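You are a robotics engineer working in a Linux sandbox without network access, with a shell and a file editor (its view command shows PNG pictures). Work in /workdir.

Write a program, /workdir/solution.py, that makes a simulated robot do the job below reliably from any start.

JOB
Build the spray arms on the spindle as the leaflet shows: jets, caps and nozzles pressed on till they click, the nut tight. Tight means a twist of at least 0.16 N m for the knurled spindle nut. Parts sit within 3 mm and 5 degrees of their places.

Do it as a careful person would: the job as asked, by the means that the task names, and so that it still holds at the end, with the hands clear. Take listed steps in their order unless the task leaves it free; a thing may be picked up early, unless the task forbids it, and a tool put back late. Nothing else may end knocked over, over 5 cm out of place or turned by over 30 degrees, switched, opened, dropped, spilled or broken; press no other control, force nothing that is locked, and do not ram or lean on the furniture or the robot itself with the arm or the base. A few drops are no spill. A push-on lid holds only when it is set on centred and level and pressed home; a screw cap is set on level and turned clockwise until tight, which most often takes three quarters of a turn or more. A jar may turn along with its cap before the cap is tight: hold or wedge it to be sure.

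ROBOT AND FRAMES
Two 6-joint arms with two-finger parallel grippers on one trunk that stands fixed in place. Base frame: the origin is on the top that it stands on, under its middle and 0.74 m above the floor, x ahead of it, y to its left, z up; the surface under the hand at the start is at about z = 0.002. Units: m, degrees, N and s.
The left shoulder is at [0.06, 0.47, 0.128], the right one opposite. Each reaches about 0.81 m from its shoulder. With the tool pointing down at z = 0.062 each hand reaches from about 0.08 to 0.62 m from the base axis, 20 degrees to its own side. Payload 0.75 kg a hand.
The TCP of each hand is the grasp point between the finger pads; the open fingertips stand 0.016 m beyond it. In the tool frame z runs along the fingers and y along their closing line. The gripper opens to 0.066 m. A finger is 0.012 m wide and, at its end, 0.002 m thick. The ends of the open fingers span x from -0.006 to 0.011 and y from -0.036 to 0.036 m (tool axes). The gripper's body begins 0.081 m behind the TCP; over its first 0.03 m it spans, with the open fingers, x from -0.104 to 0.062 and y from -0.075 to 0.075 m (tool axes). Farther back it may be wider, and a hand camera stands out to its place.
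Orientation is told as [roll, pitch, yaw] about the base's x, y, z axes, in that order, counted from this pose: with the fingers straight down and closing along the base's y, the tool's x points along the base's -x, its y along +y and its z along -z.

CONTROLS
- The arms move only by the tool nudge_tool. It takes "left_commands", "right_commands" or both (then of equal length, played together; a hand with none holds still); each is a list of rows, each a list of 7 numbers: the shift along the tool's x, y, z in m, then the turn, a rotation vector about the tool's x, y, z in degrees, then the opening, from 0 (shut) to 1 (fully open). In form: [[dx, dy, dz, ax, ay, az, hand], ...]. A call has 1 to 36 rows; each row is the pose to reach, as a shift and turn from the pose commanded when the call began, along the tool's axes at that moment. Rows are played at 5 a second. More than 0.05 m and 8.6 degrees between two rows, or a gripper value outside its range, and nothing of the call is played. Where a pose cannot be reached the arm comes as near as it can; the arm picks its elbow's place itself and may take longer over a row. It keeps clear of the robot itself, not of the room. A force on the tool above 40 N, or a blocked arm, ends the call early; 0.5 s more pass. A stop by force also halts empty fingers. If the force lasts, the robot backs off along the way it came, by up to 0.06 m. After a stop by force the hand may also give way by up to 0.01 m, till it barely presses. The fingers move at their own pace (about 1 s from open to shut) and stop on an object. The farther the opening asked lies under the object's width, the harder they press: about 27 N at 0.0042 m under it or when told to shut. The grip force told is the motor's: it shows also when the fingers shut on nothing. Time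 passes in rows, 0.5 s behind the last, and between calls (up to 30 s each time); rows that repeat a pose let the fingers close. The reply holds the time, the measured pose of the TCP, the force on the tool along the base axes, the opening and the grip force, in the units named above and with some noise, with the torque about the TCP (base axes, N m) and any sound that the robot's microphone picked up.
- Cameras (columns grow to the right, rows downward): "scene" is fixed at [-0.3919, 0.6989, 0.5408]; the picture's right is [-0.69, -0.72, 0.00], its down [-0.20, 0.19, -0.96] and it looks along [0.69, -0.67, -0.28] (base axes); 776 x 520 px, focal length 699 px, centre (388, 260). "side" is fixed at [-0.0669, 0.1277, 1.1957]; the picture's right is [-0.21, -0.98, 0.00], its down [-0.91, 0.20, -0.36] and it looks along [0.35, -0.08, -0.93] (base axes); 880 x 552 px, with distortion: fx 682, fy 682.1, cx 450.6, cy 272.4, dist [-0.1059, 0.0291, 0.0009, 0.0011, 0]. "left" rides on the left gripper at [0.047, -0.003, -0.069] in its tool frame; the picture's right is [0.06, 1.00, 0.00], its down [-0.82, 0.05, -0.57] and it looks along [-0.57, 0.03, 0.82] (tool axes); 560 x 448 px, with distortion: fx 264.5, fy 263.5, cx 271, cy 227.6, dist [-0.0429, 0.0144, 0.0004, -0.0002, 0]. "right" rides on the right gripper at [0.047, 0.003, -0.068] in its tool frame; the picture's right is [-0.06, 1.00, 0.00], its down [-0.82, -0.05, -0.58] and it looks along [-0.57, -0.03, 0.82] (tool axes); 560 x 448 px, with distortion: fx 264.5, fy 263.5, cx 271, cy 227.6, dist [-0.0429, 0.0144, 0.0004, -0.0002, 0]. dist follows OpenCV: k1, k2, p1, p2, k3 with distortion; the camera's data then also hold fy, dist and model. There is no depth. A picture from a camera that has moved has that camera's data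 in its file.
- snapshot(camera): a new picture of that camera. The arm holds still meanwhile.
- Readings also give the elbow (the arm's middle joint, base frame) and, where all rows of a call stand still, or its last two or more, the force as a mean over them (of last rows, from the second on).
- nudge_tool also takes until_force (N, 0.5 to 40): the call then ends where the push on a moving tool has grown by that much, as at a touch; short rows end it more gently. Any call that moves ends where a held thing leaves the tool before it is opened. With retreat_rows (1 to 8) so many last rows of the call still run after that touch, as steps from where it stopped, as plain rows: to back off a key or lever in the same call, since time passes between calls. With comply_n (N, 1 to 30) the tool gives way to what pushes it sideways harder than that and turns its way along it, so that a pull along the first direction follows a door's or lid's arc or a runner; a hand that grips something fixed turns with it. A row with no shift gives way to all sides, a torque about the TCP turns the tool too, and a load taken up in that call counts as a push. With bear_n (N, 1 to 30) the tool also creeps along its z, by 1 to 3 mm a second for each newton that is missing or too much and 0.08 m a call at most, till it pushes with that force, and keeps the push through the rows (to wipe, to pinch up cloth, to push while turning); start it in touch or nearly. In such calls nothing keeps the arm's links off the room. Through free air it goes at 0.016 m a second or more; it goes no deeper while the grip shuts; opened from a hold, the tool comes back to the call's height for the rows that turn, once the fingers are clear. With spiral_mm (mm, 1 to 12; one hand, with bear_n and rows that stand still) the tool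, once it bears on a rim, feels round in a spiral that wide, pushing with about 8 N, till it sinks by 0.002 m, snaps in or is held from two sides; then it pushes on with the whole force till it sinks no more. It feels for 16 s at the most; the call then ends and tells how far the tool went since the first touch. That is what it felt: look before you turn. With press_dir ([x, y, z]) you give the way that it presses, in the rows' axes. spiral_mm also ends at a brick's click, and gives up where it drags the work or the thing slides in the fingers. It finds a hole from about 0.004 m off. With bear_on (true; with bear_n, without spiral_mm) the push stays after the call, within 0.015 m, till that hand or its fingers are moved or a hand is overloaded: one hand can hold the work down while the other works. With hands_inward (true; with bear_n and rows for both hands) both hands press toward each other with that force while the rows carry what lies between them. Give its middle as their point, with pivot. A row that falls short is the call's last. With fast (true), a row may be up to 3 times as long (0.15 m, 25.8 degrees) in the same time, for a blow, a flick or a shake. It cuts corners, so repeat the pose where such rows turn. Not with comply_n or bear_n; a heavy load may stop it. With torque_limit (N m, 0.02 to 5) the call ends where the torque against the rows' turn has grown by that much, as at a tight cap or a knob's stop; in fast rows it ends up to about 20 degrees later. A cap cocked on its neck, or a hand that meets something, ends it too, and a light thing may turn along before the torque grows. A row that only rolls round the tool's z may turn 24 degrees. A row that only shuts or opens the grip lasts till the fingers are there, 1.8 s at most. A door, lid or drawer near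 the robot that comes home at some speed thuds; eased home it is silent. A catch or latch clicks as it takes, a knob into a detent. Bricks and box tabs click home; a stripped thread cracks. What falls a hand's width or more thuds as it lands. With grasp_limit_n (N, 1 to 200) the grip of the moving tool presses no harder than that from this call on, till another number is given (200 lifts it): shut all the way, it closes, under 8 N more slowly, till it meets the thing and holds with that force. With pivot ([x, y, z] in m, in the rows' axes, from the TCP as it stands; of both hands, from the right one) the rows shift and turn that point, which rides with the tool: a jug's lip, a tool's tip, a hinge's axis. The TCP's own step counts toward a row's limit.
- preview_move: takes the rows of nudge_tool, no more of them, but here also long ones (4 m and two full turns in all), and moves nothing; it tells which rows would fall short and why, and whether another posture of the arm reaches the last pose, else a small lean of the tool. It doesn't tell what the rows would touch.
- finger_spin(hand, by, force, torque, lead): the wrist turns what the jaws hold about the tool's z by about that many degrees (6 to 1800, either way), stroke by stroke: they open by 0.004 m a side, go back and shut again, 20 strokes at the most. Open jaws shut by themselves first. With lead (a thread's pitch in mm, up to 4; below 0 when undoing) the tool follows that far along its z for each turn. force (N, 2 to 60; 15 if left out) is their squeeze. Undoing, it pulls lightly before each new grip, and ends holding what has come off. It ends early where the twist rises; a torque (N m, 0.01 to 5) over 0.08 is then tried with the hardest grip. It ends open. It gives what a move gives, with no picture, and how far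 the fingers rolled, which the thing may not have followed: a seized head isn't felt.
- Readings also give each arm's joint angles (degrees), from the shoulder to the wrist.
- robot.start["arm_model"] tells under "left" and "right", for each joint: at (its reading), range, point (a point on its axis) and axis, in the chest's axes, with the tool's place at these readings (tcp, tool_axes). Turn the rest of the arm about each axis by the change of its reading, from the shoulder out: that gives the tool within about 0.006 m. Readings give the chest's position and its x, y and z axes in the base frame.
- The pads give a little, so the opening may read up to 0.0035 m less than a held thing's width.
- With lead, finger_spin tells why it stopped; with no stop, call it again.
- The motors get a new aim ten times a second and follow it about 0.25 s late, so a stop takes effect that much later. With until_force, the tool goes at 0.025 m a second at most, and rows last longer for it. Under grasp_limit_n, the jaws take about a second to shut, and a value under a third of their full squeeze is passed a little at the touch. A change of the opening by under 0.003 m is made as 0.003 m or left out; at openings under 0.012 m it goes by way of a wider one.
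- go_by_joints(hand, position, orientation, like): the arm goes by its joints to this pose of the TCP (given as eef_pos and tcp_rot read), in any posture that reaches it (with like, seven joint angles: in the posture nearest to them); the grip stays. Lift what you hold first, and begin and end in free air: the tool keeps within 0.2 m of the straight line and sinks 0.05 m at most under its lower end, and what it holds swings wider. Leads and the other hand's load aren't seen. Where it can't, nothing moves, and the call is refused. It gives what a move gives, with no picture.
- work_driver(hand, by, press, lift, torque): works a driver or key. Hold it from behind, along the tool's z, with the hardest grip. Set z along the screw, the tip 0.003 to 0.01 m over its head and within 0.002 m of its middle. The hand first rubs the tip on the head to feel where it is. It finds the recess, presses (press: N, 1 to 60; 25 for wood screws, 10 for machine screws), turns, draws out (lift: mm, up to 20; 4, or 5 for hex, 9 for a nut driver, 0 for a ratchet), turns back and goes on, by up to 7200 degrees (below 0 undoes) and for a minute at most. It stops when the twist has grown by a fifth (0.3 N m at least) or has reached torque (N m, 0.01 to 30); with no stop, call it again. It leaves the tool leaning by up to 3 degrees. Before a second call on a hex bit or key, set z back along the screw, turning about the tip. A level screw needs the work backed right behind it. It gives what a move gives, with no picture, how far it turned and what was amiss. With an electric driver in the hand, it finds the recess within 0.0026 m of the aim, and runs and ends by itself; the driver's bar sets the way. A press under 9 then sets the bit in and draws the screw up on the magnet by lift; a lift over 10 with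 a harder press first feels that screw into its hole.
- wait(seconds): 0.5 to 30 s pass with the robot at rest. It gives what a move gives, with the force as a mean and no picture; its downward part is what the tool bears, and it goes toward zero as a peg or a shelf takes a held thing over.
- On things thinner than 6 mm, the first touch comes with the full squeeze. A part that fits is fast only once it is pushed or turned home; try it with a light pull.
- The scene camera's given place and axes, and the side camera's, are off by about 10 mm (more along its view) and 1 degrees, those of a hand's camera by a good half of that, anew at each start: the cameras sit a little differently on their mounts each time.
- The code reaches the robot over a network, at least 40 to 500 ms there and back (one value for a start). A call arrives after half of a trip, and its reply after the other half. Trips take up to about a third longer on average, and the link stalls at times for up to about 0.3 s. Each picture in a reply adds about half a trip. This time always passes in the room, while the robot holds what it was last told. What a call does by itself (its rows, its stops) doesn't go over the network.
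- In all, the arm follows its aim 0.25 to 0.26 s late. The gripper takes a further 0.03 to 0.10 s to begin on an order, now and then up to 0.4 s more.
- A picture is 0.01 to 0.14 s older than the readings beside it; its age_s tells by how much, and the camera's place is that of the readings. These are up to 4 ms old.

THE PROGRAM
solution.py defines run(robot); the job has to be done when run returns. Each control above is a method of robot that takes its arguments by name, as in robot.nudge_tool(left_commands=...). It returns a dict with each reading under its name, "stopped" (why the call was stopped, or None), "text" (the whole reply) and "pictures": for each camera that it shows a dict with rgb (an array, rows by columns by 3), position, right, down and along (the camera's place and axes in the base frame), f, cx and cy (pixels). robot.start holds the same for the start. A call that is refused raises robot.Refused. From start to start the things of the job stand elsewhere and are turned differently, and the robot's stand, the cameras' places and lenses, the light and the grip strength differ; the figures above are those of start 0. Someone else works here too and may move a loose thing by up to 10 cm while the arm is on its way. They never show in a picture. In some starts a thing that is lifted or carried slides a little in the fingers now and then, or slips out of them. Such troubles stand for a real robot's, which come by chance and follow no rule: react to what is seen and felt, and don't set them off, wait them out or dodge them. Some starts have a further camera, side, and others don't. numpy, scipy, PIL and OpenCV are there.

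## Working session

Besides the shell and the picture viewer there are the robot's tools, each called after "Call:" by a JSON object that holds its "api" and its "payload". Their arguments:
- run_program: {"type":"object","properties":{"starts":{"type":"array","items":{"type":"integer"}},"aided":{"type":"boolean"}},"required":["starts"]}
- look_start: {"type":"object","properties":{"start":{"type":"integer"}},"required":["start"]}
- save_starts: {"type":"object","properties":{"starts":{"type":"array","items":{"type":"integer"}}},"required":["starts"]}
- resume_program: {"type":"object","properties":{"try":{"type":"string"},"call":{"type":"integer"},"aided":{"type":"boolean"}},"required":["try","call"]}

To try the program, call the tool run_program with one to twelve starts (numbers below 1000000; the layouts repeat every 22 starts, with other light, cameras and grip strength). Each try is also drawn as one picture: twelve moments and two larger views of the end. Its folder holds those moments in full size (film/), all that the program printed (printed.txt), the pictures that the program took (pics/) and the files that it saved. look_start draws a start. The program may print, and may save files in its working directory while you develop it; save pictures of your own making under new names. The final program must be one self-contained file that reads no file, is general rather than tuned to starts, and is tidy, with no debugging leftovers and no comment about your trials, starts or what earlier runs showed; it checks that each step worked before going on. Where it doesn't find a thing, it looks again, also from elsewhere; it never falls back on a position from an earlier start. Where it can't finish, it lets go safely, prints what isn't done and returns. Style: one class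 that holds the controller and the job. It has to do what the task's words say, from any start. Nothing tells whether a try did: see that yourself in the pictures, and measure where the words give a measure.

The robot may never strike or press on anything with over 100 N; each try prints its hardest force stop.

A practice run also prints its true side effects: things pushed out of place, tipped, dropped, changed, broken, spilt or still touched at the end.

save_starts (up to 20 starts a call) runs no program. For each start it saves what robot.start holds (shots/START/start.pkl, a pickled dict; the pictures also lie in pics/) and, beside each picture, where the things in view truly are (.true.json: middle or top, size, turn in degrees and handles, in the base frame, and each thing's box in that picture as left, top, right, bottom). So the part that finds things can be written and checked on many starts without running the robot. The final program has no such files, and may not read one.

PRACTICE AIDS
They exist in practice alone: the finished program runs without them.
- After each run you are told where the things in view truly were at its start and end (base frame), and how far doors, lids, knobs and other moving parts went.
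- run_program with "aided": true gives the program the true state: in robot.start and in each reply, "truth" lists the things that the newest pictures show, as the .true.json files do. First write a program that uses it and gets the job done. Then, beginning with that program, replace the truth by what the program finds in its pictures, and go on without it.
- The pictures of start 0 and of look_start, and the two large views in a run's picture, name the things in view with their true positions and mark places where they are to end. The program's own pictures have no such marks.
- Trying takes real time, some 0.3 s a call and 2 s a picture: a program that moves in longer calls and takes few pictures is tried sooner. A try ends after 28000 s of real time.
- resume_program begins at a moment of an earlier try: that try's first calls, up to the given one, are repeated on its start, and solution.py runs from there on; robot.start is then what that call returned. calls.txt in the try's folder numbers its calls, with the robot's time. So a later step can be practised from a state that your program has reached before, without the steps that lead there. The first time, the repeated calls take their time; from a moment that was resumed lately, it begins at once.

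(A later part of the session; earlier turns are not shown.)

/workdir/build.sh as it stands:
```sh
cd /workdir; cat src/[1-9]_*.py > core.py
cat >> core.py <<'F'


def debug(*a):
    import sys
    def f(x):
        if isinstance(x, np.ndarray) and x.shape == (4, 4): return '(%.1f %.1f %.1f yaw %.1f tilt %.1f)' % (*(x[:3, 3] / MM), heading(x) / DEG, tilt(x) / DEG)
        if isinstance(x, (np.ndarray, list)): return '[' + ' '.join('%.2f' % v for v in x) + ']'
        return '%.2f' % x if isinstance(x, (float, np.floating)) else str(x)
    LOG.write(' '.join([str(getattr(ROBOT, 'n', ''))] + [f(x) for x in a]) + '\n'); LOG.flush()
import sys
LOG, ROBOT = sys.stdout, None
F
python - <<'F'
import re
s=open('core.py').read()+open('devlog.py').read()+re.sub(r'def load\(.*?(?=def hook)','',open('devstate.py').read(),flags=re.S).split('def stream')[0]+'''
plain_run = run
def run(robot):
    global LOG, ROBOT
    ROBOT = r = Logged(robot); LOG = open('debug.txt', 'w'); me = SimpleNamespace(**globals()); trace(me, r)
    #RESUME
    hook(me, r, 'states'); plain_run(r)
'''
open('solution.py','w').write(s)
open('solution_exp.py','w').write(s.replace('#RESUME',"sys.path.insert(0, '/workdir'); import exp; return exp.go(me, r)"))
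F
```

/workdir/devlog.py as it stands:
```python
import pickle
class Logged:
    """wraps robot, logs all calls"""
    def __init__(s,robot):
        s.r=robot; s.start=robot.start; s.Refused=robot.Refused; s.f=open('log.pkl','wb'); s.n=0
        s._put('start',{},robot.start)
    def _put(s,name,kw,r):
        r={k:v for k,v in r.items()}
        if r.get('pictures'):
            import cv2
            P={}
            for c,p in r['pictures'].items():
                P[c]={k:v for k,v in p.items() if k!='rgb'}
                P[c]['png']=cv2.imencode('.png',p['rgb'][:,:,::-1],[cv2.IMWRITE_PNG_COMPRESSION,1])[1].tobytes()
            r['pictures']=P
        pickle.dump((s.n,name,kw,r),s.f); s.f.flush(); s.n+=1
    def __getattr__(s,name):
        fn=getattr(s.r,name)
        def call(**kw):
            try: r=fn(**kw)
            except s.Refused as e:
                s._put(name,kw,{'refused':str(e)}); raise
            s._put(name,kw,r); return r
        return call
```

```bash
cd /workdir; cp core.py old/core034.py; grep -n "pick spacer" -A70 runs/034_start55/debug.txt | cut -c1-170 | head -90; grep "found spacer" runs/034_start55/debug.txt
```

```text
34:102 pick spacer sleeve (374.8 -390.9 -0.4 yaw 0.0 tilt 0.6) 0.00 0.00 39.70
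35-105   seen 0.84 (375.2 -390.5 -0.3 yaw 0.0 tilt 0.6)
36-106     settle [-0.05 -0.81 1.43]
37-108   seen 0.95 (375.3 -390.4 -0.2 yaw 0.0 tilt 0.1)
38-109     settle [0.67 -0.52 0.22]
39-111   seen 0.89 (375.4 -390.3 -0.2 yaw 0.0 tilt 0.3)
40-111   at grip [0.40 -0.61 0.14]
41-114   gripped 0.86 [4.02 0.23 20.44] [0.08 -0.11 -57.30] [0.18 -0.47 0.10]
42-117   held 0.86 [3.99 0.19 20.60] [-0.14 -0.19 -57.30] 22.90
43-117 set down (388.0 -579.9 -0.6 yaw -0.0 tilt 0.2) (391.9 -580.1 20.0 yaw -0.0 tilt 179.9)
44-119     settle [-0.99 -1.36 0.56]
45-124   left 0.57 (392.8 -578.5 -0.5 yaw 0.1 tilt 4.9)
46-124 pick rinse nozzle (226.3 -282.5 0.2 yaw -0.0 tilt 0.6) 0.00 0.00 30.00
47-127   seen 0.97 (226.0 -282.6 0.3 yaw -0.0 tilt 1.0)
48-128     settle [-0.83 0.19 0.69]
49-130   seen 0.91 (226.3 -282.1 0.3 yaw -0.0 tilt 0.7)
50-131     settle [0.91 -0.62 0.23]
51-133   seen 0.93 (226.4 -282.3 0.7 yaw -0.0 tilt 0.4)
52-133   at grip [0.85 -0.87 -0.69]
53-136   gripped 0.90 [4.87 0.32 18.85] [-0.37 -0.14 -57.29] [0.05 -0.38 0.07]
54-139   held 0.88 [4.82 0.30 18.66] [0.10 -0.20 -57.30] 13.30
55-139 set down (392.0 -450.0 0.5 yaw 0.0 tilt 0.2) (396.9 -450.3 19.2 yaw -0.0 tilt 179.9)
56-141     settle [-0.83 -0.63 0.49]
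57-146   left 0.99 (391.0 -450.4 0.0 yaw 0.1 tilt 0.5)
58-146 pick bearing ring (241.9 -114.0 -0.1 yaw -0.1 tilt 0.2) 0.00 0.00 49.80
59-149   seen 0.96 (241.9 -114.0 0.1 yaw -0.1 tilt 0.1)
60-150     settle [0.13 -0.03 -0.30]
61-152   seen 0.99 (242.1 -113.8 -0.0 yaw -0.1 tilt 0.2)
62-153     settle [-0.40 -1.23 -1.71]
63-154     settle [-0.75 0.77 0.20]
64-156   seen 0.92 (241.9 -113.8 -0.1 yaw -0.1 tilt 0.2)
65-156   at grip [-0.85 0.54 -0.02]
66-159   gripped 1.00 [3.13 0.21 18.52] [0.29 -0.09 -57.30] [0.03 -0.49 0.02]
67-162   held 0.96 [3.15 0.20 18.42] [0.25 -0.17 -57.29] 32.20
68-165   held 0.91 [3.15 0.20 18.43] [0.22 -0.10 -57.30] 32.20
69-166     settle [-1.21 0.61 -2.14]
70-168   held 0.89 [3.15 0.19 18.41] [0.21 -0.11 -57.30] 32.20
71-169     settle [-1.21 0.68 -1.63]
72-171     settle [0.54 0.02 -2.70]
73-172   down [-0.54 -0.17 -0.81] [0.70 0.90 4.00]
74-173   down [-0.04 0.38 -1.20] [1.20 1.30 4.10]
75-174   down [0.23 0.51 0.39] [0.70 0.10 3.80]
76-178   on spindle 0.80 [0.65 0.29 0.41] 0.36
77-178 pick wash arm (485.5 -36.6 -0.6 yaw 2.4 tilt 0.2) 92.41 15.00 59.60
78-181   seen 0.87 (485.3 -36.9 0.0 yaw 2.4 tilt 0.1)
79-182     settle [-2.90 -0.97 -4.91]
80-183     settle [2.22 -2.18 -0.42]
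81-185     settle [0.27 -0.04 -0.26]
82-187   seen 0.81 (485.1 -36.7 -0.1 yaw 2.5 tilt 0.3)
83-188     settle [1.09 -1.19 1.24]
84-191     settle [0.97 0.14 0.66]
85-193   seen 0.72 (485.3 -36.7 -0.2 yaw 2.5 tilt 0.1)
86-193   at grip [1.03 0.16 0.77]
87-196   gripped 0.73 [7.31 0.18 25.15] [-15.02 -0.07 -55.29] [-0.47 -0.52 -0.17]
88-199   held 0.72 [7.40 0.14 25.01] [-15.03 -0.00 -55.29] 41.50
89-202   held 0.74 [7.36 0.10 25.08] [-15.01 0.03 -55.29] 41.50
90-203     settle [0.19 -0.15 -0.42]
91-205   held 0.74 [7.36 0.14 25.07] [-15.01 -0.02 -55.29] 41.50
92-206     settle [-0.10 -0.53 0.10]
93-207   down [0.50 -1.29 -0.30] [0.40 -0.30 4.10]
94-208   down [0.43 -0.48 -0.19] [0.50 0.40 2.80]
95-209   down [0.32 -0.11 -0.68] [0.50 0.40 3.40]
96-213   on spindle 0.87 [-0.08 0.17 -0.01] 178.38
97-213 pick flushing cap (412.3 -54.3 -1.3 yaw -0.0 tilt 0.6) 0.00 0.00 37.80
98-216   seen 0.94 (412.1 -54.3 -0.7 yaw -0.0 tilt 0.4)
99-217     settle [-0.52 -0.62 -3.65]
100-218     settle [1.68 -0.41 -1.74]
101-220   seen 0.83 (412.1 -54.3 -0.2 yaw -0.0 tilt 0.8)
102-221     settle [1.02 -0.55 -2.73]
103-222     settle [-2.81 -0.21 -3.26]
104-223     settle [-0.67 -1.38 -2.48]
--
337:556 pick spacer sleeve (392.8 -578.5 -0.5 yaw 0.1 tilt 4.9) 0.00 0.00 39.70
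338-559   seen 0.54 (397.6 -577.8 -1.0 yaw -0.0 tilt 7.4)
339-560     settle [-0.39 -1.30 -0.27]
340-562   seen 0.52 (397.8 -578.0 -1.6 yaw -0.0 tilt 7.3)
341-563     settle [0.03 -0.56 1.38]
342-564     settle [-0.86 -0.23 -0.78]
343-566   seen 0.45 (397.5 -578.0 -2.4 yaw -0.1 tilt 8.4)
344-566   at grip [-0.77 -0.13 -0.29]
345-567 TROUBLE the fingers missed the spacer sleeve
346-591 found spacer sleeve 0.70 (376.1 -191.5 11.6 yaw 18.2 tilt 91.5)
347-659 bearings 0.59 4102 (344.5 -227.9 1.6 yaw 0.3 tilt 0.4) [0.00 0.06 0.66 1.03 -0.30 -1.60] [44.12 -4.13 -58.84] (337.5 -227.8 0.0 yaw 0.4 tilt 0.0) (591.0 -250.5 11
348-660 TROUBLE the spacer sleeve is out of reach
349-684 found spacer sleeve 0.72 (321.7 -329.4 12.0 yaw -179.9 tilt 84.6)
350-687 TROUBLE the spacer sleeve is out of reach
351-711 found spacer sleeve 0.72 (210.4 0.1 11.9 yaw -166.5 tilt 91.8)
352:713 pick spacer sleeve (210.4 0.1 11.9 yaw -166.5 tilt 91.8) 13.51 -35.00 39.70
353-717   seen 0.34 (198.2 4.8 11.9 yaw -179.7 tilt 94.7)
354-717 TROUBLE the spacer sleeve is no longer where it was
80 found spacer sleeve 0.94 (374.8 -390.9 -0.4 yaw 0.0 tilt 0.6)
591 found spacer sleeve 0.70 (376.1 -191.5 11.6 yaw 18.2 tilt 91.5)
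684 found spacer sleeve 0.72 (321.7 -329.4 12.0 yaw -179.9 tilt 84.6)
711 found spacer sleeve 0.72 (210.4 0.1 11.9 yaw -166.5 tilt 91.8)
897 found spacer sleeve 0.71 (340.7 -308.1 11.8 yaw -115.1 tilt 89.2)
924 found spacer sleeve 0.88 (331.3 -305.0 11.9 yaw -179.7 tilt 92.0)
951 found spacer sleeve 0.76 (341.7 -330.9 0.0 yaw -0.0 tilt 0.4)
978 found spacer sleeve 0.69 (361.8 -306.2 11.7 yaw 0.5 tilt 93.6)
```

```bash
cd /workdir && for s in 50 53 58 62; do echo == $s; grep -B12 -A4 "STOP" runs/034_start$s/debug.txt | grep -v settle | cut -c1-150; done
```

```text
== 50
652   miss [-0.25 0.30]
653   sink [0.31 0.13 -1.38] False 0.60
654   sink [0.32 0.24 -1.38] False 6.00
655   sink [0.49 0.31 -1.47] False 6.20
656   sink [0.86 -0.61 -2.08] True 8.60
657   bear 6 [457.23 -238.46 143.68] 7.00 0
658   bear 10 [457.33 -238.58 143.40] 14.80 0
659   bear 14 [457.53 -238.58 143.20] 20.90 0
660   bear 18 [458.05 -238.58 142.62] 25.20 0
661   bear 22 [458.37 -238.66 142.12] 34.40 0
662   bear 26 [458.07 -238.86 142.22] 32.90 0
663   bear 30 [458.06 -239.19 142.04] 39.00 0
664 STOP stopped in row 2 (right hand): the force on the tool passed its limit at 40 N (the readings are from after the stop); the commanded pose is n
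665   bear 34 [457.26 -238.79 141.84] 0.00 1
668 pick rinse nozzle (228.9 -451.7 -0.4 yaw -0.1 tilt 10.0) 0.00 0.00 30.00
671   seen 0.94 (229.1 -451.0 0.3 yaw -0.1 tilt 10.2)
== 53
635   sink [0.62 0.34 -3.99] False 2.60
636   sink [0.66 0.31 -4.16] False 2.10
637   sink [0.76 0.31 -4.26] False 3.80
638   sink [0.95 0.31 -4.36] False 8.20
639   sink [2.35 -0.13 -5.52] False 7.70
640   sink [2.55 0.07 -5.72] True 13.40
641   bear 6 [442.38 -237.49 141.74] 7.30 0
642   bear 10 [442.67 -237.59 140.94] 14.30 0
643   bear 14 [442.87 -237.40 140.54] 19.60 0
644   bear 18 [443.40 -237.20 140.44] 22.50 0
645   bear 22 [443.50 -237.00 140.04] 32.50 0
646   bear 26 [443.54 -236.90 139.54] 36.40 0
647 STOP stopped in row 3 (right hand): the force on the tool passed its limit at 40 N (the readings are from after the stop); the commanded pose is n
648   bear 30 [444.11 -237.13 140.98] 3.10 0
653   track 0.65 (339.6 -238.1 112.1 yaw 90.8 tilt 0.2)
653 top rinse nozzle -100.00 0.00 0.42 0.90 [0.36 -99.61 16.83] (439.4 -236.6 128.8 yaw 90.8 tilt 1.1)
--
840   miss [0.02 0.01]
841   sink [-0.68 -0.18 -1.77] False -0.80
842   sink [-0.85 0.08 -2.67] False 3.30
843   sink [-1.33 0.15 -3.86] False 4.00
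844   sink [-1.11 0.42 -4.03] True 7.40
845   bear 6 [283.27 -234.14 144.91] 13.10 0
846   bear 10 [283.22 -234.13 144.83] 15.70 0
847   bear 14 [282.98 -234.13 144.61] 17.90 0
848   bear 18 [280.76 -233.69 143.61] 22.90 0
849   bear 22 [280.09 -233.59 142.51] 23.80 0
850   bear 26 [280.08 -233.38 142.31] 32.10 0
851   bear 30 [280.22 -233.28 142.03] 36.60 0
852 STOP stopped in row 3 (right hand): the force on the tool passed its limit at 40 N (the readings are from after the stop); the commanded pose is n
853   bear 34 [280.27 -233.24 143.31] 1.30 0
858   track 0.66 (340.0 -237.8 111.8 yaw 85.7 tilt 0.4)
858 top rinse nozzle 55.00 0.00 0.45 0.76 [0.68 54.91 16.66] (285.1 -233.6 128.7 yaw 85.7 tilt 2.7)
== 58
811   sink [0.61 -0.40 -1.45] False 0.70
812   sink [0.65 -0.41 -2.60] False -0.80
813   sink [0.76 -0.07 -2.80] False 4.10
814   sink [0.93 0.14 -2.97] False 4.90
815   sink [1.02 0.39 -3.07] True 7.50
816   bear 6 [386.61 -224.28 145.03] 8.60 0
817   bear 10 [386.71 -224.28 144.93] 14.20 0
818   bear 14 [387.21 -224.46 144.43] 14.90 0
819   bear 18 [388.14 -224.51 143.89] 20.80 0
820   bear 22 [388.70 -224.62 143.34] 23.30 0
821   bear 26 [389.01 -225.00 143.14] 31.90 0
822   bear 30 [388.88 -224.89 142.96] 38.00 0
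823 STOP stopped in row 2 (right hand): the force on the tool passed its limit at 40 N (the readings are from after the stop); the commanded pose is n
824   bear 34 [387.87 -224.63 143.87] -3.40 0
829   track 0.65 (329.4 -223.3 111.5 yaw 88.6 tilt 0.6)
829 top rinse nozzle -55.00 0.00 0.82 0.95 [0.39 -54.63 17.02] (384.6 -224.5 129.0 yaw 88.6 tilt 4.3)
== 62
799   miss [0.12 -0.37]
800   sink [0.17 0.32 -2.19] False -1.80
801   sink [0.27 0.32 -2.19] False 3.20
802   sink [0.31 0.39 -2.35] False 2.90
803   sink [0.41 0.39 -2.55] True 6.20
804   bear 6 [392.14 -223.98 146.15] 10.10 0
805   bear 10 [394.00 -225.18 144.75] 11.70 0
806   bear 14 [394.10 -225.38 144.45] 17.90 0
807   bear 18 [394.50 -225.37 143.95] 20.30 0
808   bear 22 [394.89 -225.37 143.65] 27.40 0
809   bear 26 [394.89 -225.37 143.55] 34.60 0
810 STOP stopped in row 3 (right hand): the force on the tool passed its limit at 40 N (the readings are from after the stop); the commanded pose is n
811   bear 30 [394.49 -225.34 144.34] -0.10 0
816   track 0.60 (336.7 -230.3 112.1 yaw 96.8 tilt 0.5)
816 top rinse nozzle -55.00 0.00 0.87 0.95 [-0.01 -54.51 19.20] (391.1 -224.1 131.2 yaw 96.7 tilt 5.9)
```

```bash
cd /workdir && ls && wc -l src/*.py && cat build.sh && ls runs 2>/dev/null | tail -20
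```

```text
__pycache__
ba.py
build.sh
cal0.py
core.py
dev.py
devlog.py
devsol.py
devstate.py
dimfit.py
ed.py
ex.py
exp.py
fric.py
kin.py
lk.py
models.py
off.py
old
pics
plot_st.py
rp.py
runs
shots
solution.py
solution_exp.py
src
stair.py
start0
t1.py
t2.py
t3.py
t4.py
tmp
tools.py
   68 src/1_head.py
   59 src/2_arm.py
  246 src/3_vision.py
   51 src/4_calib.py
  213 src/5_find.py
   73 src/6_plan.py
   38 src/7_survey.py
  233 src/8_control.py
  725 src/9_job.py
 1706 total
cd /workdir; cat src/[1-9]_*.py > core.py
cat >> core.py <<'F'


def debug(*a):
    import sys
    def f(x):
        if isinstance(x, np.ndarray) and x.shape == (4, 4): return '(%.1f %.1f %.1f yaw %.1f tilt %.1f)' % (*(x[:3, 3] / MM), heading(x) / DEG, tilt(x) / DEG)
        if isinstance(x, (np.ndarray, list)): return '[' + ' '.join('%.2f' % v for v in x) + ']'
        return '%.2f' % x if isinstance(x, (float, np.floating)) else str(x)
    LOG.write(' '.join([str(getattr(ROBOT, 'n', ''))] + [f(x) for x in a]) + '\n'); LOG.flush()
import sys
LOG, ROBOT = sys.stdout, None
F
python - <<'F'
import re
s=open('core.py').read()+open('devlog.py').read()+re.sub(r'def load\(.*?(?=def hook)','',open('devstate.py').read(),flags=re.S).split('def stream')[0]+'''
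plain_run = run
def run(robot):
    global LOG, ROBOT
    ROBOT = r = Logged(robot); LOG = open('debug.txt', 'w'); me = SimpleNamespace(**globals()); trace(me, r)
    #RESUME
    hook(me, r, 'states'); plain_run(r)
'''
open('solution.py','w').write(s)
open('solution_exp.py','w').write(s.replace('#RESUME',"sys.path.insert(0, '/workdir'); import exp; return exp.go(me, r)"))
F
032_start29
032_start32
032_start34
032_start35
032_start37
032_start43
033_start16
033_start35
034_start44
034_start46
034_start50
034_start52
034_start53
034_start55
034_start58
034_start60
034_start61
034_start62
034_start63
034_start64
```

```bash
cd /workdir && cat src/1_head.py src/2_arm.py
```

```text
"""Builds the dishwasher's spray arms on their spindle, with the right hand and its camera."""
import heapq
from functools import partial
from itertools import combinations
from types import SimpleNamespace

import cv2
import numpy as np
from scipy.ndimage import maximum_filter
from scipy.spatial import cKDTree
from scipy.spatial.transform import Rotation

MM, DEG = 0.001, np.pi / 180
UP = np.array([0.0, 0.0, 1.0])


class Trouble(Exception):
    """A step has not worked."""


class Hopeless(Trouble):
    """A step cannot work, however often it is tried."""


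# ---------------------------------------------------------------- poses

def turn(vector):
    """Rotation matrix of a rotation vector (rad)."""
    return cv2.Rodrigues(np.array(vector, float))[0]


def turn_vector(rotation):
    return Rotation.from_matrix(rotation).as_rotvec()


def pose(position=(0, 0, 0), rotation=None):
    """4 x 4 pose."""
    result = np.eye(4)
    result[:3, 3] = position
    if rotation is not None:
        result[:3, :3] = rotation
    return result


def carry(frame, points):
    """Points given in a frame, told in that frame's parent."""
    return np.asarray(points) @ frame[:3, :3].T + frame[:3, 3]


def inverse(frame):
    return pose(-frame[:3, :3].T @ frame[:3, 3], frame[:3, :3].T)


def lifted(frame, height):
    return pose(height * UP) @ frame


def heading(frame):
    """Turn of a frame about the vertical, by its y axis."""
    return np.arctan2(-frame[0, 1], frame[1, 1])


def wrapped(angle, period=2 * np.pi):
    return (angle + period / 2) % period - period / 2


def flat_distance(a, b):
    return np.hypot(a[0] - b[0], a[1] - b[1])


# ---------------------------------------------------------------- an arm, told from its shoulder

SHOULDERS = {"right": np.array([0.06, -0.47, 0.128]), "left": np.array([0.06, 0.47, 0.128])}
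ELBOW_SET, UPPER_ARM, FOREARM, HAND = 0.05955, 0.3, 0.3, 0.2
LINKS = np.array([[0, 0, 0], [0, 0, 0], [ELBOW_SET, 0, UPPER_ARM], [0, 0, 0], [0, 0, FOREARM], [0, 0, 0]])
JOINT_AXES = np.array([[0, 0, 1], [0, 1, 0], [0, 1, 0], [0, 0, 1], [0, 1, 0], [0, 0, 1.0]])
JOINT_RANGE = np.array([[-170, -95, 24, -160, 12, -170], [170, 67, 174, 160, 122, 170]]) * DEG
STIFFNESS = np.array([150.0, 265.0, 227.0, 30.0, 37.0, 10.0])  # N m / rad
DOWNWARD = np.diag([-1.0, 1.0, -1.0])
TIPS = np.array([4, 0, 17]) * MM  # the point between the fingers' ends, in the tool frame
FULL_OPENING = 66 * MM


def chain(joints):
    """The tool's pose, and a point and the direction of each joint's axis."""
    rotation, position, points, axes = np.eye(3), np.zeros(3), [], []
    for link, axis, angle in zip(LINKS, JOINT_AXES, joints):
        position = position + rotation @ link
        points.append(position)
        axes.append(rotation @ axis)
        rotation = rotation @ turn(axis * angle)
    return pose(position + HAND * rotation[:, 2], rotation), np.array(points), np.array(axes)


def joint_angles(tool):
    """The joint angles that give a pose of the tool, elbow up; beyond the reach, those of the stretched arm."""
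    x, y, z = tool[:3, 3] - HAND * tool[:3, 2]
    upper, span, slope = np.hypot(ELBOW_SET, UPPER_ARM), np.linalg.norm([x, y, z]), np.arctan2(np.hypot(x, y), z)
    at_shoulder = np.arccos(np.clip((upper ** 2 + span ** 2 - FOREARM ** 2) / (2 * upper * span), -1, 1))
    at_wrist = np.arccos(np.clip((FOREARM ** 2 + span ** 2 - upper ** 2) / (2 * FOREARM * span), -1, 1))
    waist, shoulder = np.arctan2(y, x), slope - at_shoulder - np.arctan2(ELBOW_SET, UPPER_ARM)
    wrist = (turn(waist * UP) @ turn([0, slope + at_wrist, 0])).T @ tool[:3, :3]
    return np.array([waist, shoulder, slope + at_wrist - shoulder, np.arctan2(wrist[1, 2], wrist[0, 2]),
                     np.arccos(np.clip(wrist[2, 2], -1, 1)), np.arctan2(wrist[2, 1], -wrist[2, 0])])


def own_weight(joints):
    """The torque (N m) that the arm's weight puts on each joint."""
    tool, points, axes = chain(joints)
    torque = np.zeros(6)
    for last, middle, mass in ((1, (points[1] + points[2]) / 2, 0.8), (2, (points[2] + points[4]) / 2, 0.75),
                               (5, points[4] + 0.08 * tool[:3, 2], 0.7)):
        arms = middle - points[:last + 1]
        torque[:last + 1] += 9.8 * mass * (axes[:last + 1, 1] * arms[:, 0] - axes[:last + 1, 0] * arms[:, 1])
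    return torque


def point_slopes(joints, point):
    """How a point of the tool moves with each joint: 3 x 6."""
    tool, points, axes = chain(joints)
    return np.cross(axes, carry(tool, point) - points).T


def hand_pose(tips, yaw=0.0, lean=0.0):
    """The tool with its fingers' ends at a point; lean tips the fingers away from the camera's side."""
    rotation = turn(yaw * UP) @ turn([0, -lean, 0]) @ DOWNWARD
    return pose(tips - rotation @ TIPS, rotation)
```

```bash
cd /workdir && cat src/3_vision.py src/4_calib.py
```

```text
# ---------------------------------------------------------------- fitting shapes to pictures

def project(view, points):
    """Pixels of points, and whether each lies in the picture."""
    local = (points - view.camera[:3, 3]) @ view.camera[:3, :3]
    x, y = local[..., 0] / np.maximum(local[..., 2], 1e-3), local[..., 1] / np.maximum(local[..., 2], 1e-3)
    k1, k2, p1, p2, k3 = view.dist
    r2 = np.minimum(x * x + y * y, 4.0)
    gain = 1 + r2 * (k1 + r2 * (k2 + r2 * k3))
    u = view.lens[0, 0] * (x * gain + 2 * p1 * x * y + p2 * (r2 + 2 * x * x)) + view.lens[0, 2]
    v = view.lens[1, 1] * (y * gain + 2 * p2 * x * y + p1 * (r2 + 2 * y * y)) + view.lens[1, 2]
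    rows, columns = view.lab.shape[:2]
    return np.stack([u, v], -1), (local[..., 2] > 0.01) & (u > 3) & (u < columns - 4) & (v > 3) & (v < rows - 4)


def sample(image, pixels):
    """Bilinear samples of an image at a 2-D array of pixels."""
    return cv2.remap(image, pixels.astype(np.float32), None, cv2.INTER_LINEAR, borderMode=cv2.BORDER_REPLICATE)


def cone(z0, z1, r0, r1=None, x=0.0, y=0.0, rims=(True, True)):
    """Upright truncated cone, sizes in mm."""
    return SimpleNamespace(round=True, x=x * MM, y=y * MM, z0=z0 * MM, z1=z1 * MM, a=r0 * MM,
                           b=(r0 if r1 is None else r1) * MM, rims=rims)


def circle(z, r, x=0.0, y=0.0):
    """Mouth of a bore, which may lie a chamfer's depth under the surface; sizes in mm."""
    return cone(z, z, r, x=x, y=y, rims=(False, True))


def box(z0, z1, half_x, half_y, x=0.0, y=0.0, rims=(True, True)):
    """Upright box, sizes in mm."""
    return SimpleNamespace(round=False, x=x * MM, y=y * MM, z0=z0 * MM, z1=z1 * MM, a=half_x * MM, b=half_y * MM, rims=rims)


def hidden(shape, points, eye, margin=-0.15 * MM):
    """Whether a shape, grown by a margin, stands between the points and the eye (all in its frame)."""
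    rays = eye - points
    rays = np.where(np.abs(rays) < 1e-9, 1e-9, rays)
    result = np.zeros(len(points), bool)
    for solid in shape:
        if solid.z1 - solid.z0 < 0.5 * MM:
            continue
        start = points - [solid.x, solid.y, 0]
        ends = (np.array([[solid.z0 - margin], [solid.z1 + margin]]) - start[:, 2]) / rays[:, 2]
        near, far = np.maximum(ends.min(0), 0), np.minimum(ends.max(0), 1)
        if solid.round:
            slope = (solid.b - solid.a) / (solid.z1 - solid.z0)
            radius, growth = solid.a + margin + slope * (start[:, 2] - solid.z0), slope * rays[:, 2]
            a = rays[:, 0] ** 2 + rays[:, 1] ** 2 - growth ** 2
            b = start[:, 0] * rays[:, 0] + start[:, 1] * rays[:, 1] - radius * growth
            c = start[:, 0] ** 2 + start[:, 1] ** 2 - radius ** 2
            steps = np.array([near, far, np.clip(-b / np.maximum(a, 1e-12), near, far)])
            result |= (near < far) & ((a * steps ** 2 + 2 * b * steps + c).min(0) < 0)
        else:
            for axis, half in enumerate((solid.a + margin, solid.b + margin)):
                ends = (np.array([[-half], [half]]) - start[:, axis]) / rays[:, axis]
                near, far = np.maximum(near, ends.min(0)), np.minimum(far, ends.max(0))
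            result |= near < far
    return result


def outline(shape, eye, step):
    """Points and tangents of a shape's edges as seen from the eye (all in its frame)."""
    points, tangents, sunk = [], [], []

    def line(start, end):
        start, span = np.array(start), np.subtract(end, start)
        length = np.linalg.norm(span)
        count = int(np.clip(length / step, 1, 40))
        points.append(start + span * ((np.arange(count) + 0.5) / count)[:, None])
        tangents.append(np.tile(span / length, (count, 1)))

    for solid in shape:
        centre = np.array([solid.x, solid.y, 0])
        if solid.round:
            x, y, z = eye - centre
            for sharp, height, radius in zip(solid.rims, (solid.z0, solid.z1), (solid.a, solid.b)):
                angle = np.linspace(0, 2 * np.pi, int(np.clip(2 * np.pi * radius / step, 10, 48)), endpoint=False)
                if not sharp:
                    angle = angle[(x * np.cos(angle) + y * np.sin(angle) < radius) & (height > solid.z0)]
                points.append(centre + np.stack([radius * np.cos(angle), radius * np.sin(angle), 0 * angle + height], 1))
                tangents.append(np.stack([-np.sin(angle), np.cos(angle), 0 * angle], 1))
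            if solid.z1 - solid.z0 > 1.5 * MM:
                cosine = (solid.a + (solid.b - solid.a) * (z - solid.z0) / (solid.z1 - solid.z0)) / max(np.hypot(x, y), 1e-6)
                for sign in (-1, 1) if abs(cosine) < 0.95 else ():
                    angle = np.arctan2(y, x) + sign * np.arccos(cosine)
                    out = np.array([np.cos(angle), np.sin(angle), 0])
                    line(centre + solid.a * out + [0, 0, solid.z0], centre + solid.b * out + [0, 0, solid.z1])
        else:
            corners = centre + np.array([[1, 1, 0], [-1, 1, 0], [-1, -1, 0], [1, -1, 0]]) * [solid.a, solid.b, 0]
            for k in range(4):
                for wanted, z in zip(solid.rims, (solid.z0, solid.z1)):
                    if wanted:
                        line(corners[k - 1] + [0, 0, z], corners[k] + [0, 0, z])
                if solid.z1 - solid.z0 > 20 * MM:
                    line(corners[k] + [0, 0, solid.z0], corners[k] + [0, 0, solid.z1])
        sunk += [solid.z0 == solid.z1] * (sum(map(len, points)) - len(sunk))
    points, tangents = np.vstack(points), np.vstack(tangents)
    keep = ~hidden(shape, points + 1.5 * MM * np.outer(sunk, UP), eye)
    return points[keep], tangents[keep]


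def surface(shape, step):
    """Points all over a shape's sides and tops, about a step apart."""
    def spread(low, high):
        return np.linspace(low, high, int((high - low) / step) + 2)

    points = []
    for solid in shape:
        if solid.round:
            rings = [(np.interp(z, (solid.z0, solid.z1), (solid.a, solid.b)), z) for z in spread(solid.z0, solid.z1)]
            for radius, z in rings + [(radius, solid.z1) for radius in spread(0, solid.b)[:-1]]:
                angles = np.linspace(0, 2 * np.pi, int(2 * np.pi * radius / step) + 8, endpoint=False)
                points.append(np.stack([solid.x + radius * np.cos(angles), solid.y + radius * np.sin(angles), 0 * angles + z], 1))
        else:
            x, y, z = np.meshgrid(spread(-solid.a, solid.a), spread(-solid.b, solid.b), spread(solid.z0, solid.z1))
            outer = (np.abs(x) == solid.a) | (np.abs(y) == solid.b) | (z == solid.z1)
            points.append(np.stack([x + solid.x, y + solid.y, z], -1)[outer])
    return np.vstack(points)


def uncovered(view, points, pixels, covers):
    """Whether neither the fingers nor any of the covering things stand before the points."""
    free = sample(view.fingers, pixels[None])[0] == 0
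    for cover in covers:
        back = inverse(cover.place)
        free &= ~hidden(cover.shape, carry(back, points), carry(back, view.camera[:3, 3]), 0.4 * MM)
    return free


def edge_points(view, shape, place, covers=()):
    """The edge points of a placed shape that a view can show: points (in the shape's frame), pixels and normals."""
    eye = carry(inverse(place), view.camera[:3, 3])
    points, tangents = outline(shape, eye, 3 * np.linalg.norm(eye) / view.lens[0, 0])
    world = carry(place, points)
    pixels, keep = project(view, world)
    along = project(view, carry(place, points + 0.2 * MM * tangents))[0] - pixels
    normals = along[:, ::-1] * [1, -1] / (np.linalg.norm(along, axis=1, keepdims=True) + 1e-9)
    if keep.any():
        keep &= uncovered(view, world, pixels, covers)
    return points[keep], pixels[keep], normals[keep]


def find_edges(view, pixels, normals, reach):
    """Distance along each normal to the likeliest edge within reach (px), and that edge's strength."""
    steps = np.arange(-reach - 1.5, reach + 1.51, 0.5)
    line = pixels[:, None] + steps[:, None] * normals[:, None]
    side = normals[:, None, ::-1] * [1, -1]
    colour = (sample(view.lab, line) + sample(view.lab, line + side) + sample(view.lab, line - side)) / 3
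    slope = np.linalg.norm(colour[:, 3:] - colour[:, :-3], axis=2)
    steps = (steps[3:] + steps[:-3]) / 2
    left, middle, right = slope[:, :-2], slope[:, 1:-1], slope[:, 2:]
    score = np.sqrt(middle) * ((middle >= left) & (middle > right)) * np.exp(-0.5 * (steps[1:-1] / reach) ** 2)
    rows, best = np.arange(len(pixels)), score.argmax(1)
    left, middle, right = left[rows, best], middle[rows, best], right[rows, best]
    shift = 0.25 * (right - left) / np.maximum(2 * middle - left - right, 1e-6)
    return steps[1:-1][best] + np.clip(shift, -0.25, 0.25), middle * (score[rows, best] > 0)


def edge_scores(view, pixels, reach):
    """For each row of pixels, how well they lie on edges; reach holds the steps across those edges."""
    across, lengthwise = (np.linalg.norm(sample(view.lab, pixels + step) - sample(view.lab, pixels - step), axis=2)
                          for step in (reach, reach[:, ::-1] * [1, -1]))
    return ((across - lengthwise) / (across + lengthwise + 6)).mean(1)


def slide_shape(views, shape, place, span, covers=()):
    """The place, shifted level by up to span, at which most of a shape's edge points lie on edges."""
    shifts = np.mgrid[-10:11, -10:11].reshape(2, -1).T * span / 10
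    score = np.zeros(len(shifts))
    for view in views:
        points, pixels, normals = edge_points(view, shape, place, covers)
        if len(points) >= 4:
            slopes = np.array([project(view, carry(place, points) + MM * unit)[0] - pixels for unit in np.eye(3)[:2]]) / MM
            score += edge_scores(view, pixels + np.tensordot(shifts, slopes, 1), max(1.0, 0.06 * span * np.abs(slopes).max()) * normals)
    return pose([*shifts[np.argmax(score - 1e-3 * np.linalg.norm(shifts, axis=1))], 0]) @ place


def swing_shape(view, shape, place, span, covers):
    """The place, turned about its axis by up to span, at which most of a shape's edge points lie on edges."""
    ranked = [(-1.0, place)]
    for coarse in np.arange(-span, span + DEG, 6 * DEG):
        points, _, normals = edge_points(view, shape, place @ pose(rotation=turn(coarse * UP)), covers)
        outer = np.hypot(*points[:, :2].T) > 25 * MM
        if outer.sum() >= 20:
            places = [place @ pose(rotation=turn((coarse + fine) * UP)) for fine in np.arange(-3, 3, 0.2) * DEG]
            pixels = np.array([project(view, carry(turned, points[outer]))[0] for turned in places])
            ranked += zip(edge_scores(view, pixels, 2 * normals[outer]), places)
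    return max(ranked, key=lambda pair: pair[0])[1]


def fit_shape(views, shape, place, doubt, reaches, covers=(), pivot=None):
    """Move a shape till its edges lie on those in the views.

    doubt holds how far off the given place may be: three lengths along its parent's axes, and three angles about them,
    round a pivot or else its own origin.
    Returns the new place and the share of the shape's edge points that found an edge there.
    """
    state, share = np.zeros(6), 0.0
    weight, pivot = np.diag(1 / np.square(doubt)), place[:3, 3] if pivot is None else pivot

    def placed(change):
        return pose(pivot + change[:3], turn(change[3:])) @ pose(-pivot) @ place

    for reach in reaches:
        slopes, gaps, strengths = [], [], []
        for view in views:
            points, pixels, normals = edge_points(view, shape, placed(state), covers)
            if len(points) < 4:
                continue
            gap, strength = find_edges(view, pixels, normals, reach)
            moved = [project(view, carry(placed(state + 1e-5 * unit), points))[0] for unit in np.eye(6)]
            slopes.append(((np.array(moved) - pixels) * normals).sum(2).T / 1e-5)
            gaps.append(gap)
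            strengths.append(strength)
        if not gaps:
            return place, 0.0
        slope, gap, strength = np.vstack(slopes), np.concatenate(gaps), np.concatenate(strengths)
        trust = np.clip((strength - 1.5) / 8, 0, 1)
        step = np.zeros(6)
        for scale in np.geomspace(reach, max(reach / 4, 0.4), 6):
            pull = trust / (1 + ((gap - slope @ step) / scale) ** 2) / max(scale, 1) ** 2
            step = np.linalg.solve(slope.T @ (slope * pull[:, None]) + weight, slope.T @ (pull * gap) - weight @ state)
        state += step
        share = np.mean((np.abs(gap - slope @ step) < 0.8) & (strength > 2.5))
    return placed(state), share


def blot(mask, view, solid, place):
    """Mark in a mask where a placed solid covers a view."""
    pixels = project(view, carry(place, surface([solid], solid.a / 2)))[0]
    cv2.fillConvexPoly(mask, cv2.convexHull(np.int32(pixels)), 255)


def finger_mask(view, mount):
    """Where the fingers cover a view."""
    mask = np.zeros(view.rgb.shape[:2], np.uint8)
    corners = np.array([[-1, 0, 17], [9.5, 0, 17], [9.5, 2, 17], [23, 19, -38], [30, 70, -45], [-40, 70, -66], [-14, 4, -66]])
    for side in (-1, 1):
        local = carry(inverse(mount), (corners * MM + [0, view.width / 2, 0]) * [1, side, 1])
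        cv2.fillPoly(mask, [np.int32((local / local[:, 2:]) @ view.lens[:2].T)], 255)
    return cv2.dilate(mask, np.ones((9, 9), np.uint8))


# ---------------------------------------------------------------- calibrating arm and camera

def rays_through(view, pixels):
    """Directions of pixels in the camera's frame, with z = 1."""
    flat = cv2.undistortPoints(np.reshape(pixels, (-1, 1, 2)).astype(float), view.lens, view.dist)[:, 0]
    return np.c_[flat, np.ones(len(flat))]


def matched_rays(views):
    """Spots that two views both show: the views' numbers and the rays in each."""
    sift, found = cv2.SIFT_create(1500, contrastThreshold=0.02, enable_precise_upscale=True), []
    for view in views:
        spots, looks = sift.detectAndCompute(cv2.cvtColor(view.rgb, cv2.COLOR_RGB2GRAY), 255 - view.fingers)
        small = np.array([spot.size < 9 for spot in spots], bool)
        if small.sum() > 10:
            looks = np.sqrt(looks[small] / looks[small].sum(1, keepdims=True))
            found.append((rays_through(view, [spot.pt for spot in spots])[small], looks))
        else:
            found.append(None)
    result = []
    for i, j in combinations([k for k in range(len(views)) if found[k]], 2):
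        likeness = found[i][1] @ found[j][1].T
        best, (second, first) = likeness.argmax(1), np.partition(likeness, -2, axis=1)[:, -2:].T
        a, b = found[i][0], found[j][0][best]
        keep = (1 - first < 0.55 * (1 - second)) & (likeness.argmax(0)[best] == np.arange(len(best)))
        keep &= np.linalg.norm(a - b, axis=1) > 0.01
        if keep.sum() >= 10:
            chosen = np.flatnonzero(keep)[::keep.sum() // 150 + 1]
            result.append((np.full(len(chosen), i), np.full(len(chosen), j), a[chosen], b[chosen]))
    return [np.concatenate(column) for column in zip(*result)]


def ray_gaps(cameras, first, second, a, b):
    """By what angle each pair of rays fails to meet."""
    a, b = np.einsum("nij,nj->ni", cameras[first, :3, :3], a), np.einsum("nij,nj->ni", cameras[second, :3, :3], b)
    base = cameras[second, :3, 3] - cameras[first, :3, 3]
    across_a, across_b = np.cross(base, a), np.cross(base, b)
    size = (np.cross(across_a, cameras[second, :3, 2]) ** 2 + np.cross(across_b, cameras[first, :3, 2]) ** 2).sum(1)
    return (across_a * b).sum(1) / np.sqrt(size + 1e-12)


def meeting_points(cameras, first, second, a, b):
    """The points in the room at which pairs of rays meet at a fair angle."""
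    good = np.abs(ray_gaps(cameras, first, second, a, b)) < 0.1 * DEG
    a, b = np.einsum("nij,nj->ni", cameras[first, :3, :3], a), np.einsum("nij,nj->ni", cameras[second, :3, :3], b)
    across = np.cross(a, b)
    depth = (np.cross(cameras[second, :3, 3] - cameras[first, :3, 3], b) * across).sum(1) / (across ** 2 + 1e-12).sum(1)
    good &= (depth > 0.05) & (np.linalg.norm(across, axis=1) > 0.12 * np.linalg.norm(a, axis=1) * np.linalg.norm(b, axis=1))
    return (cameras[first, :3, 3] + depth[:, None] * a)[good]
```

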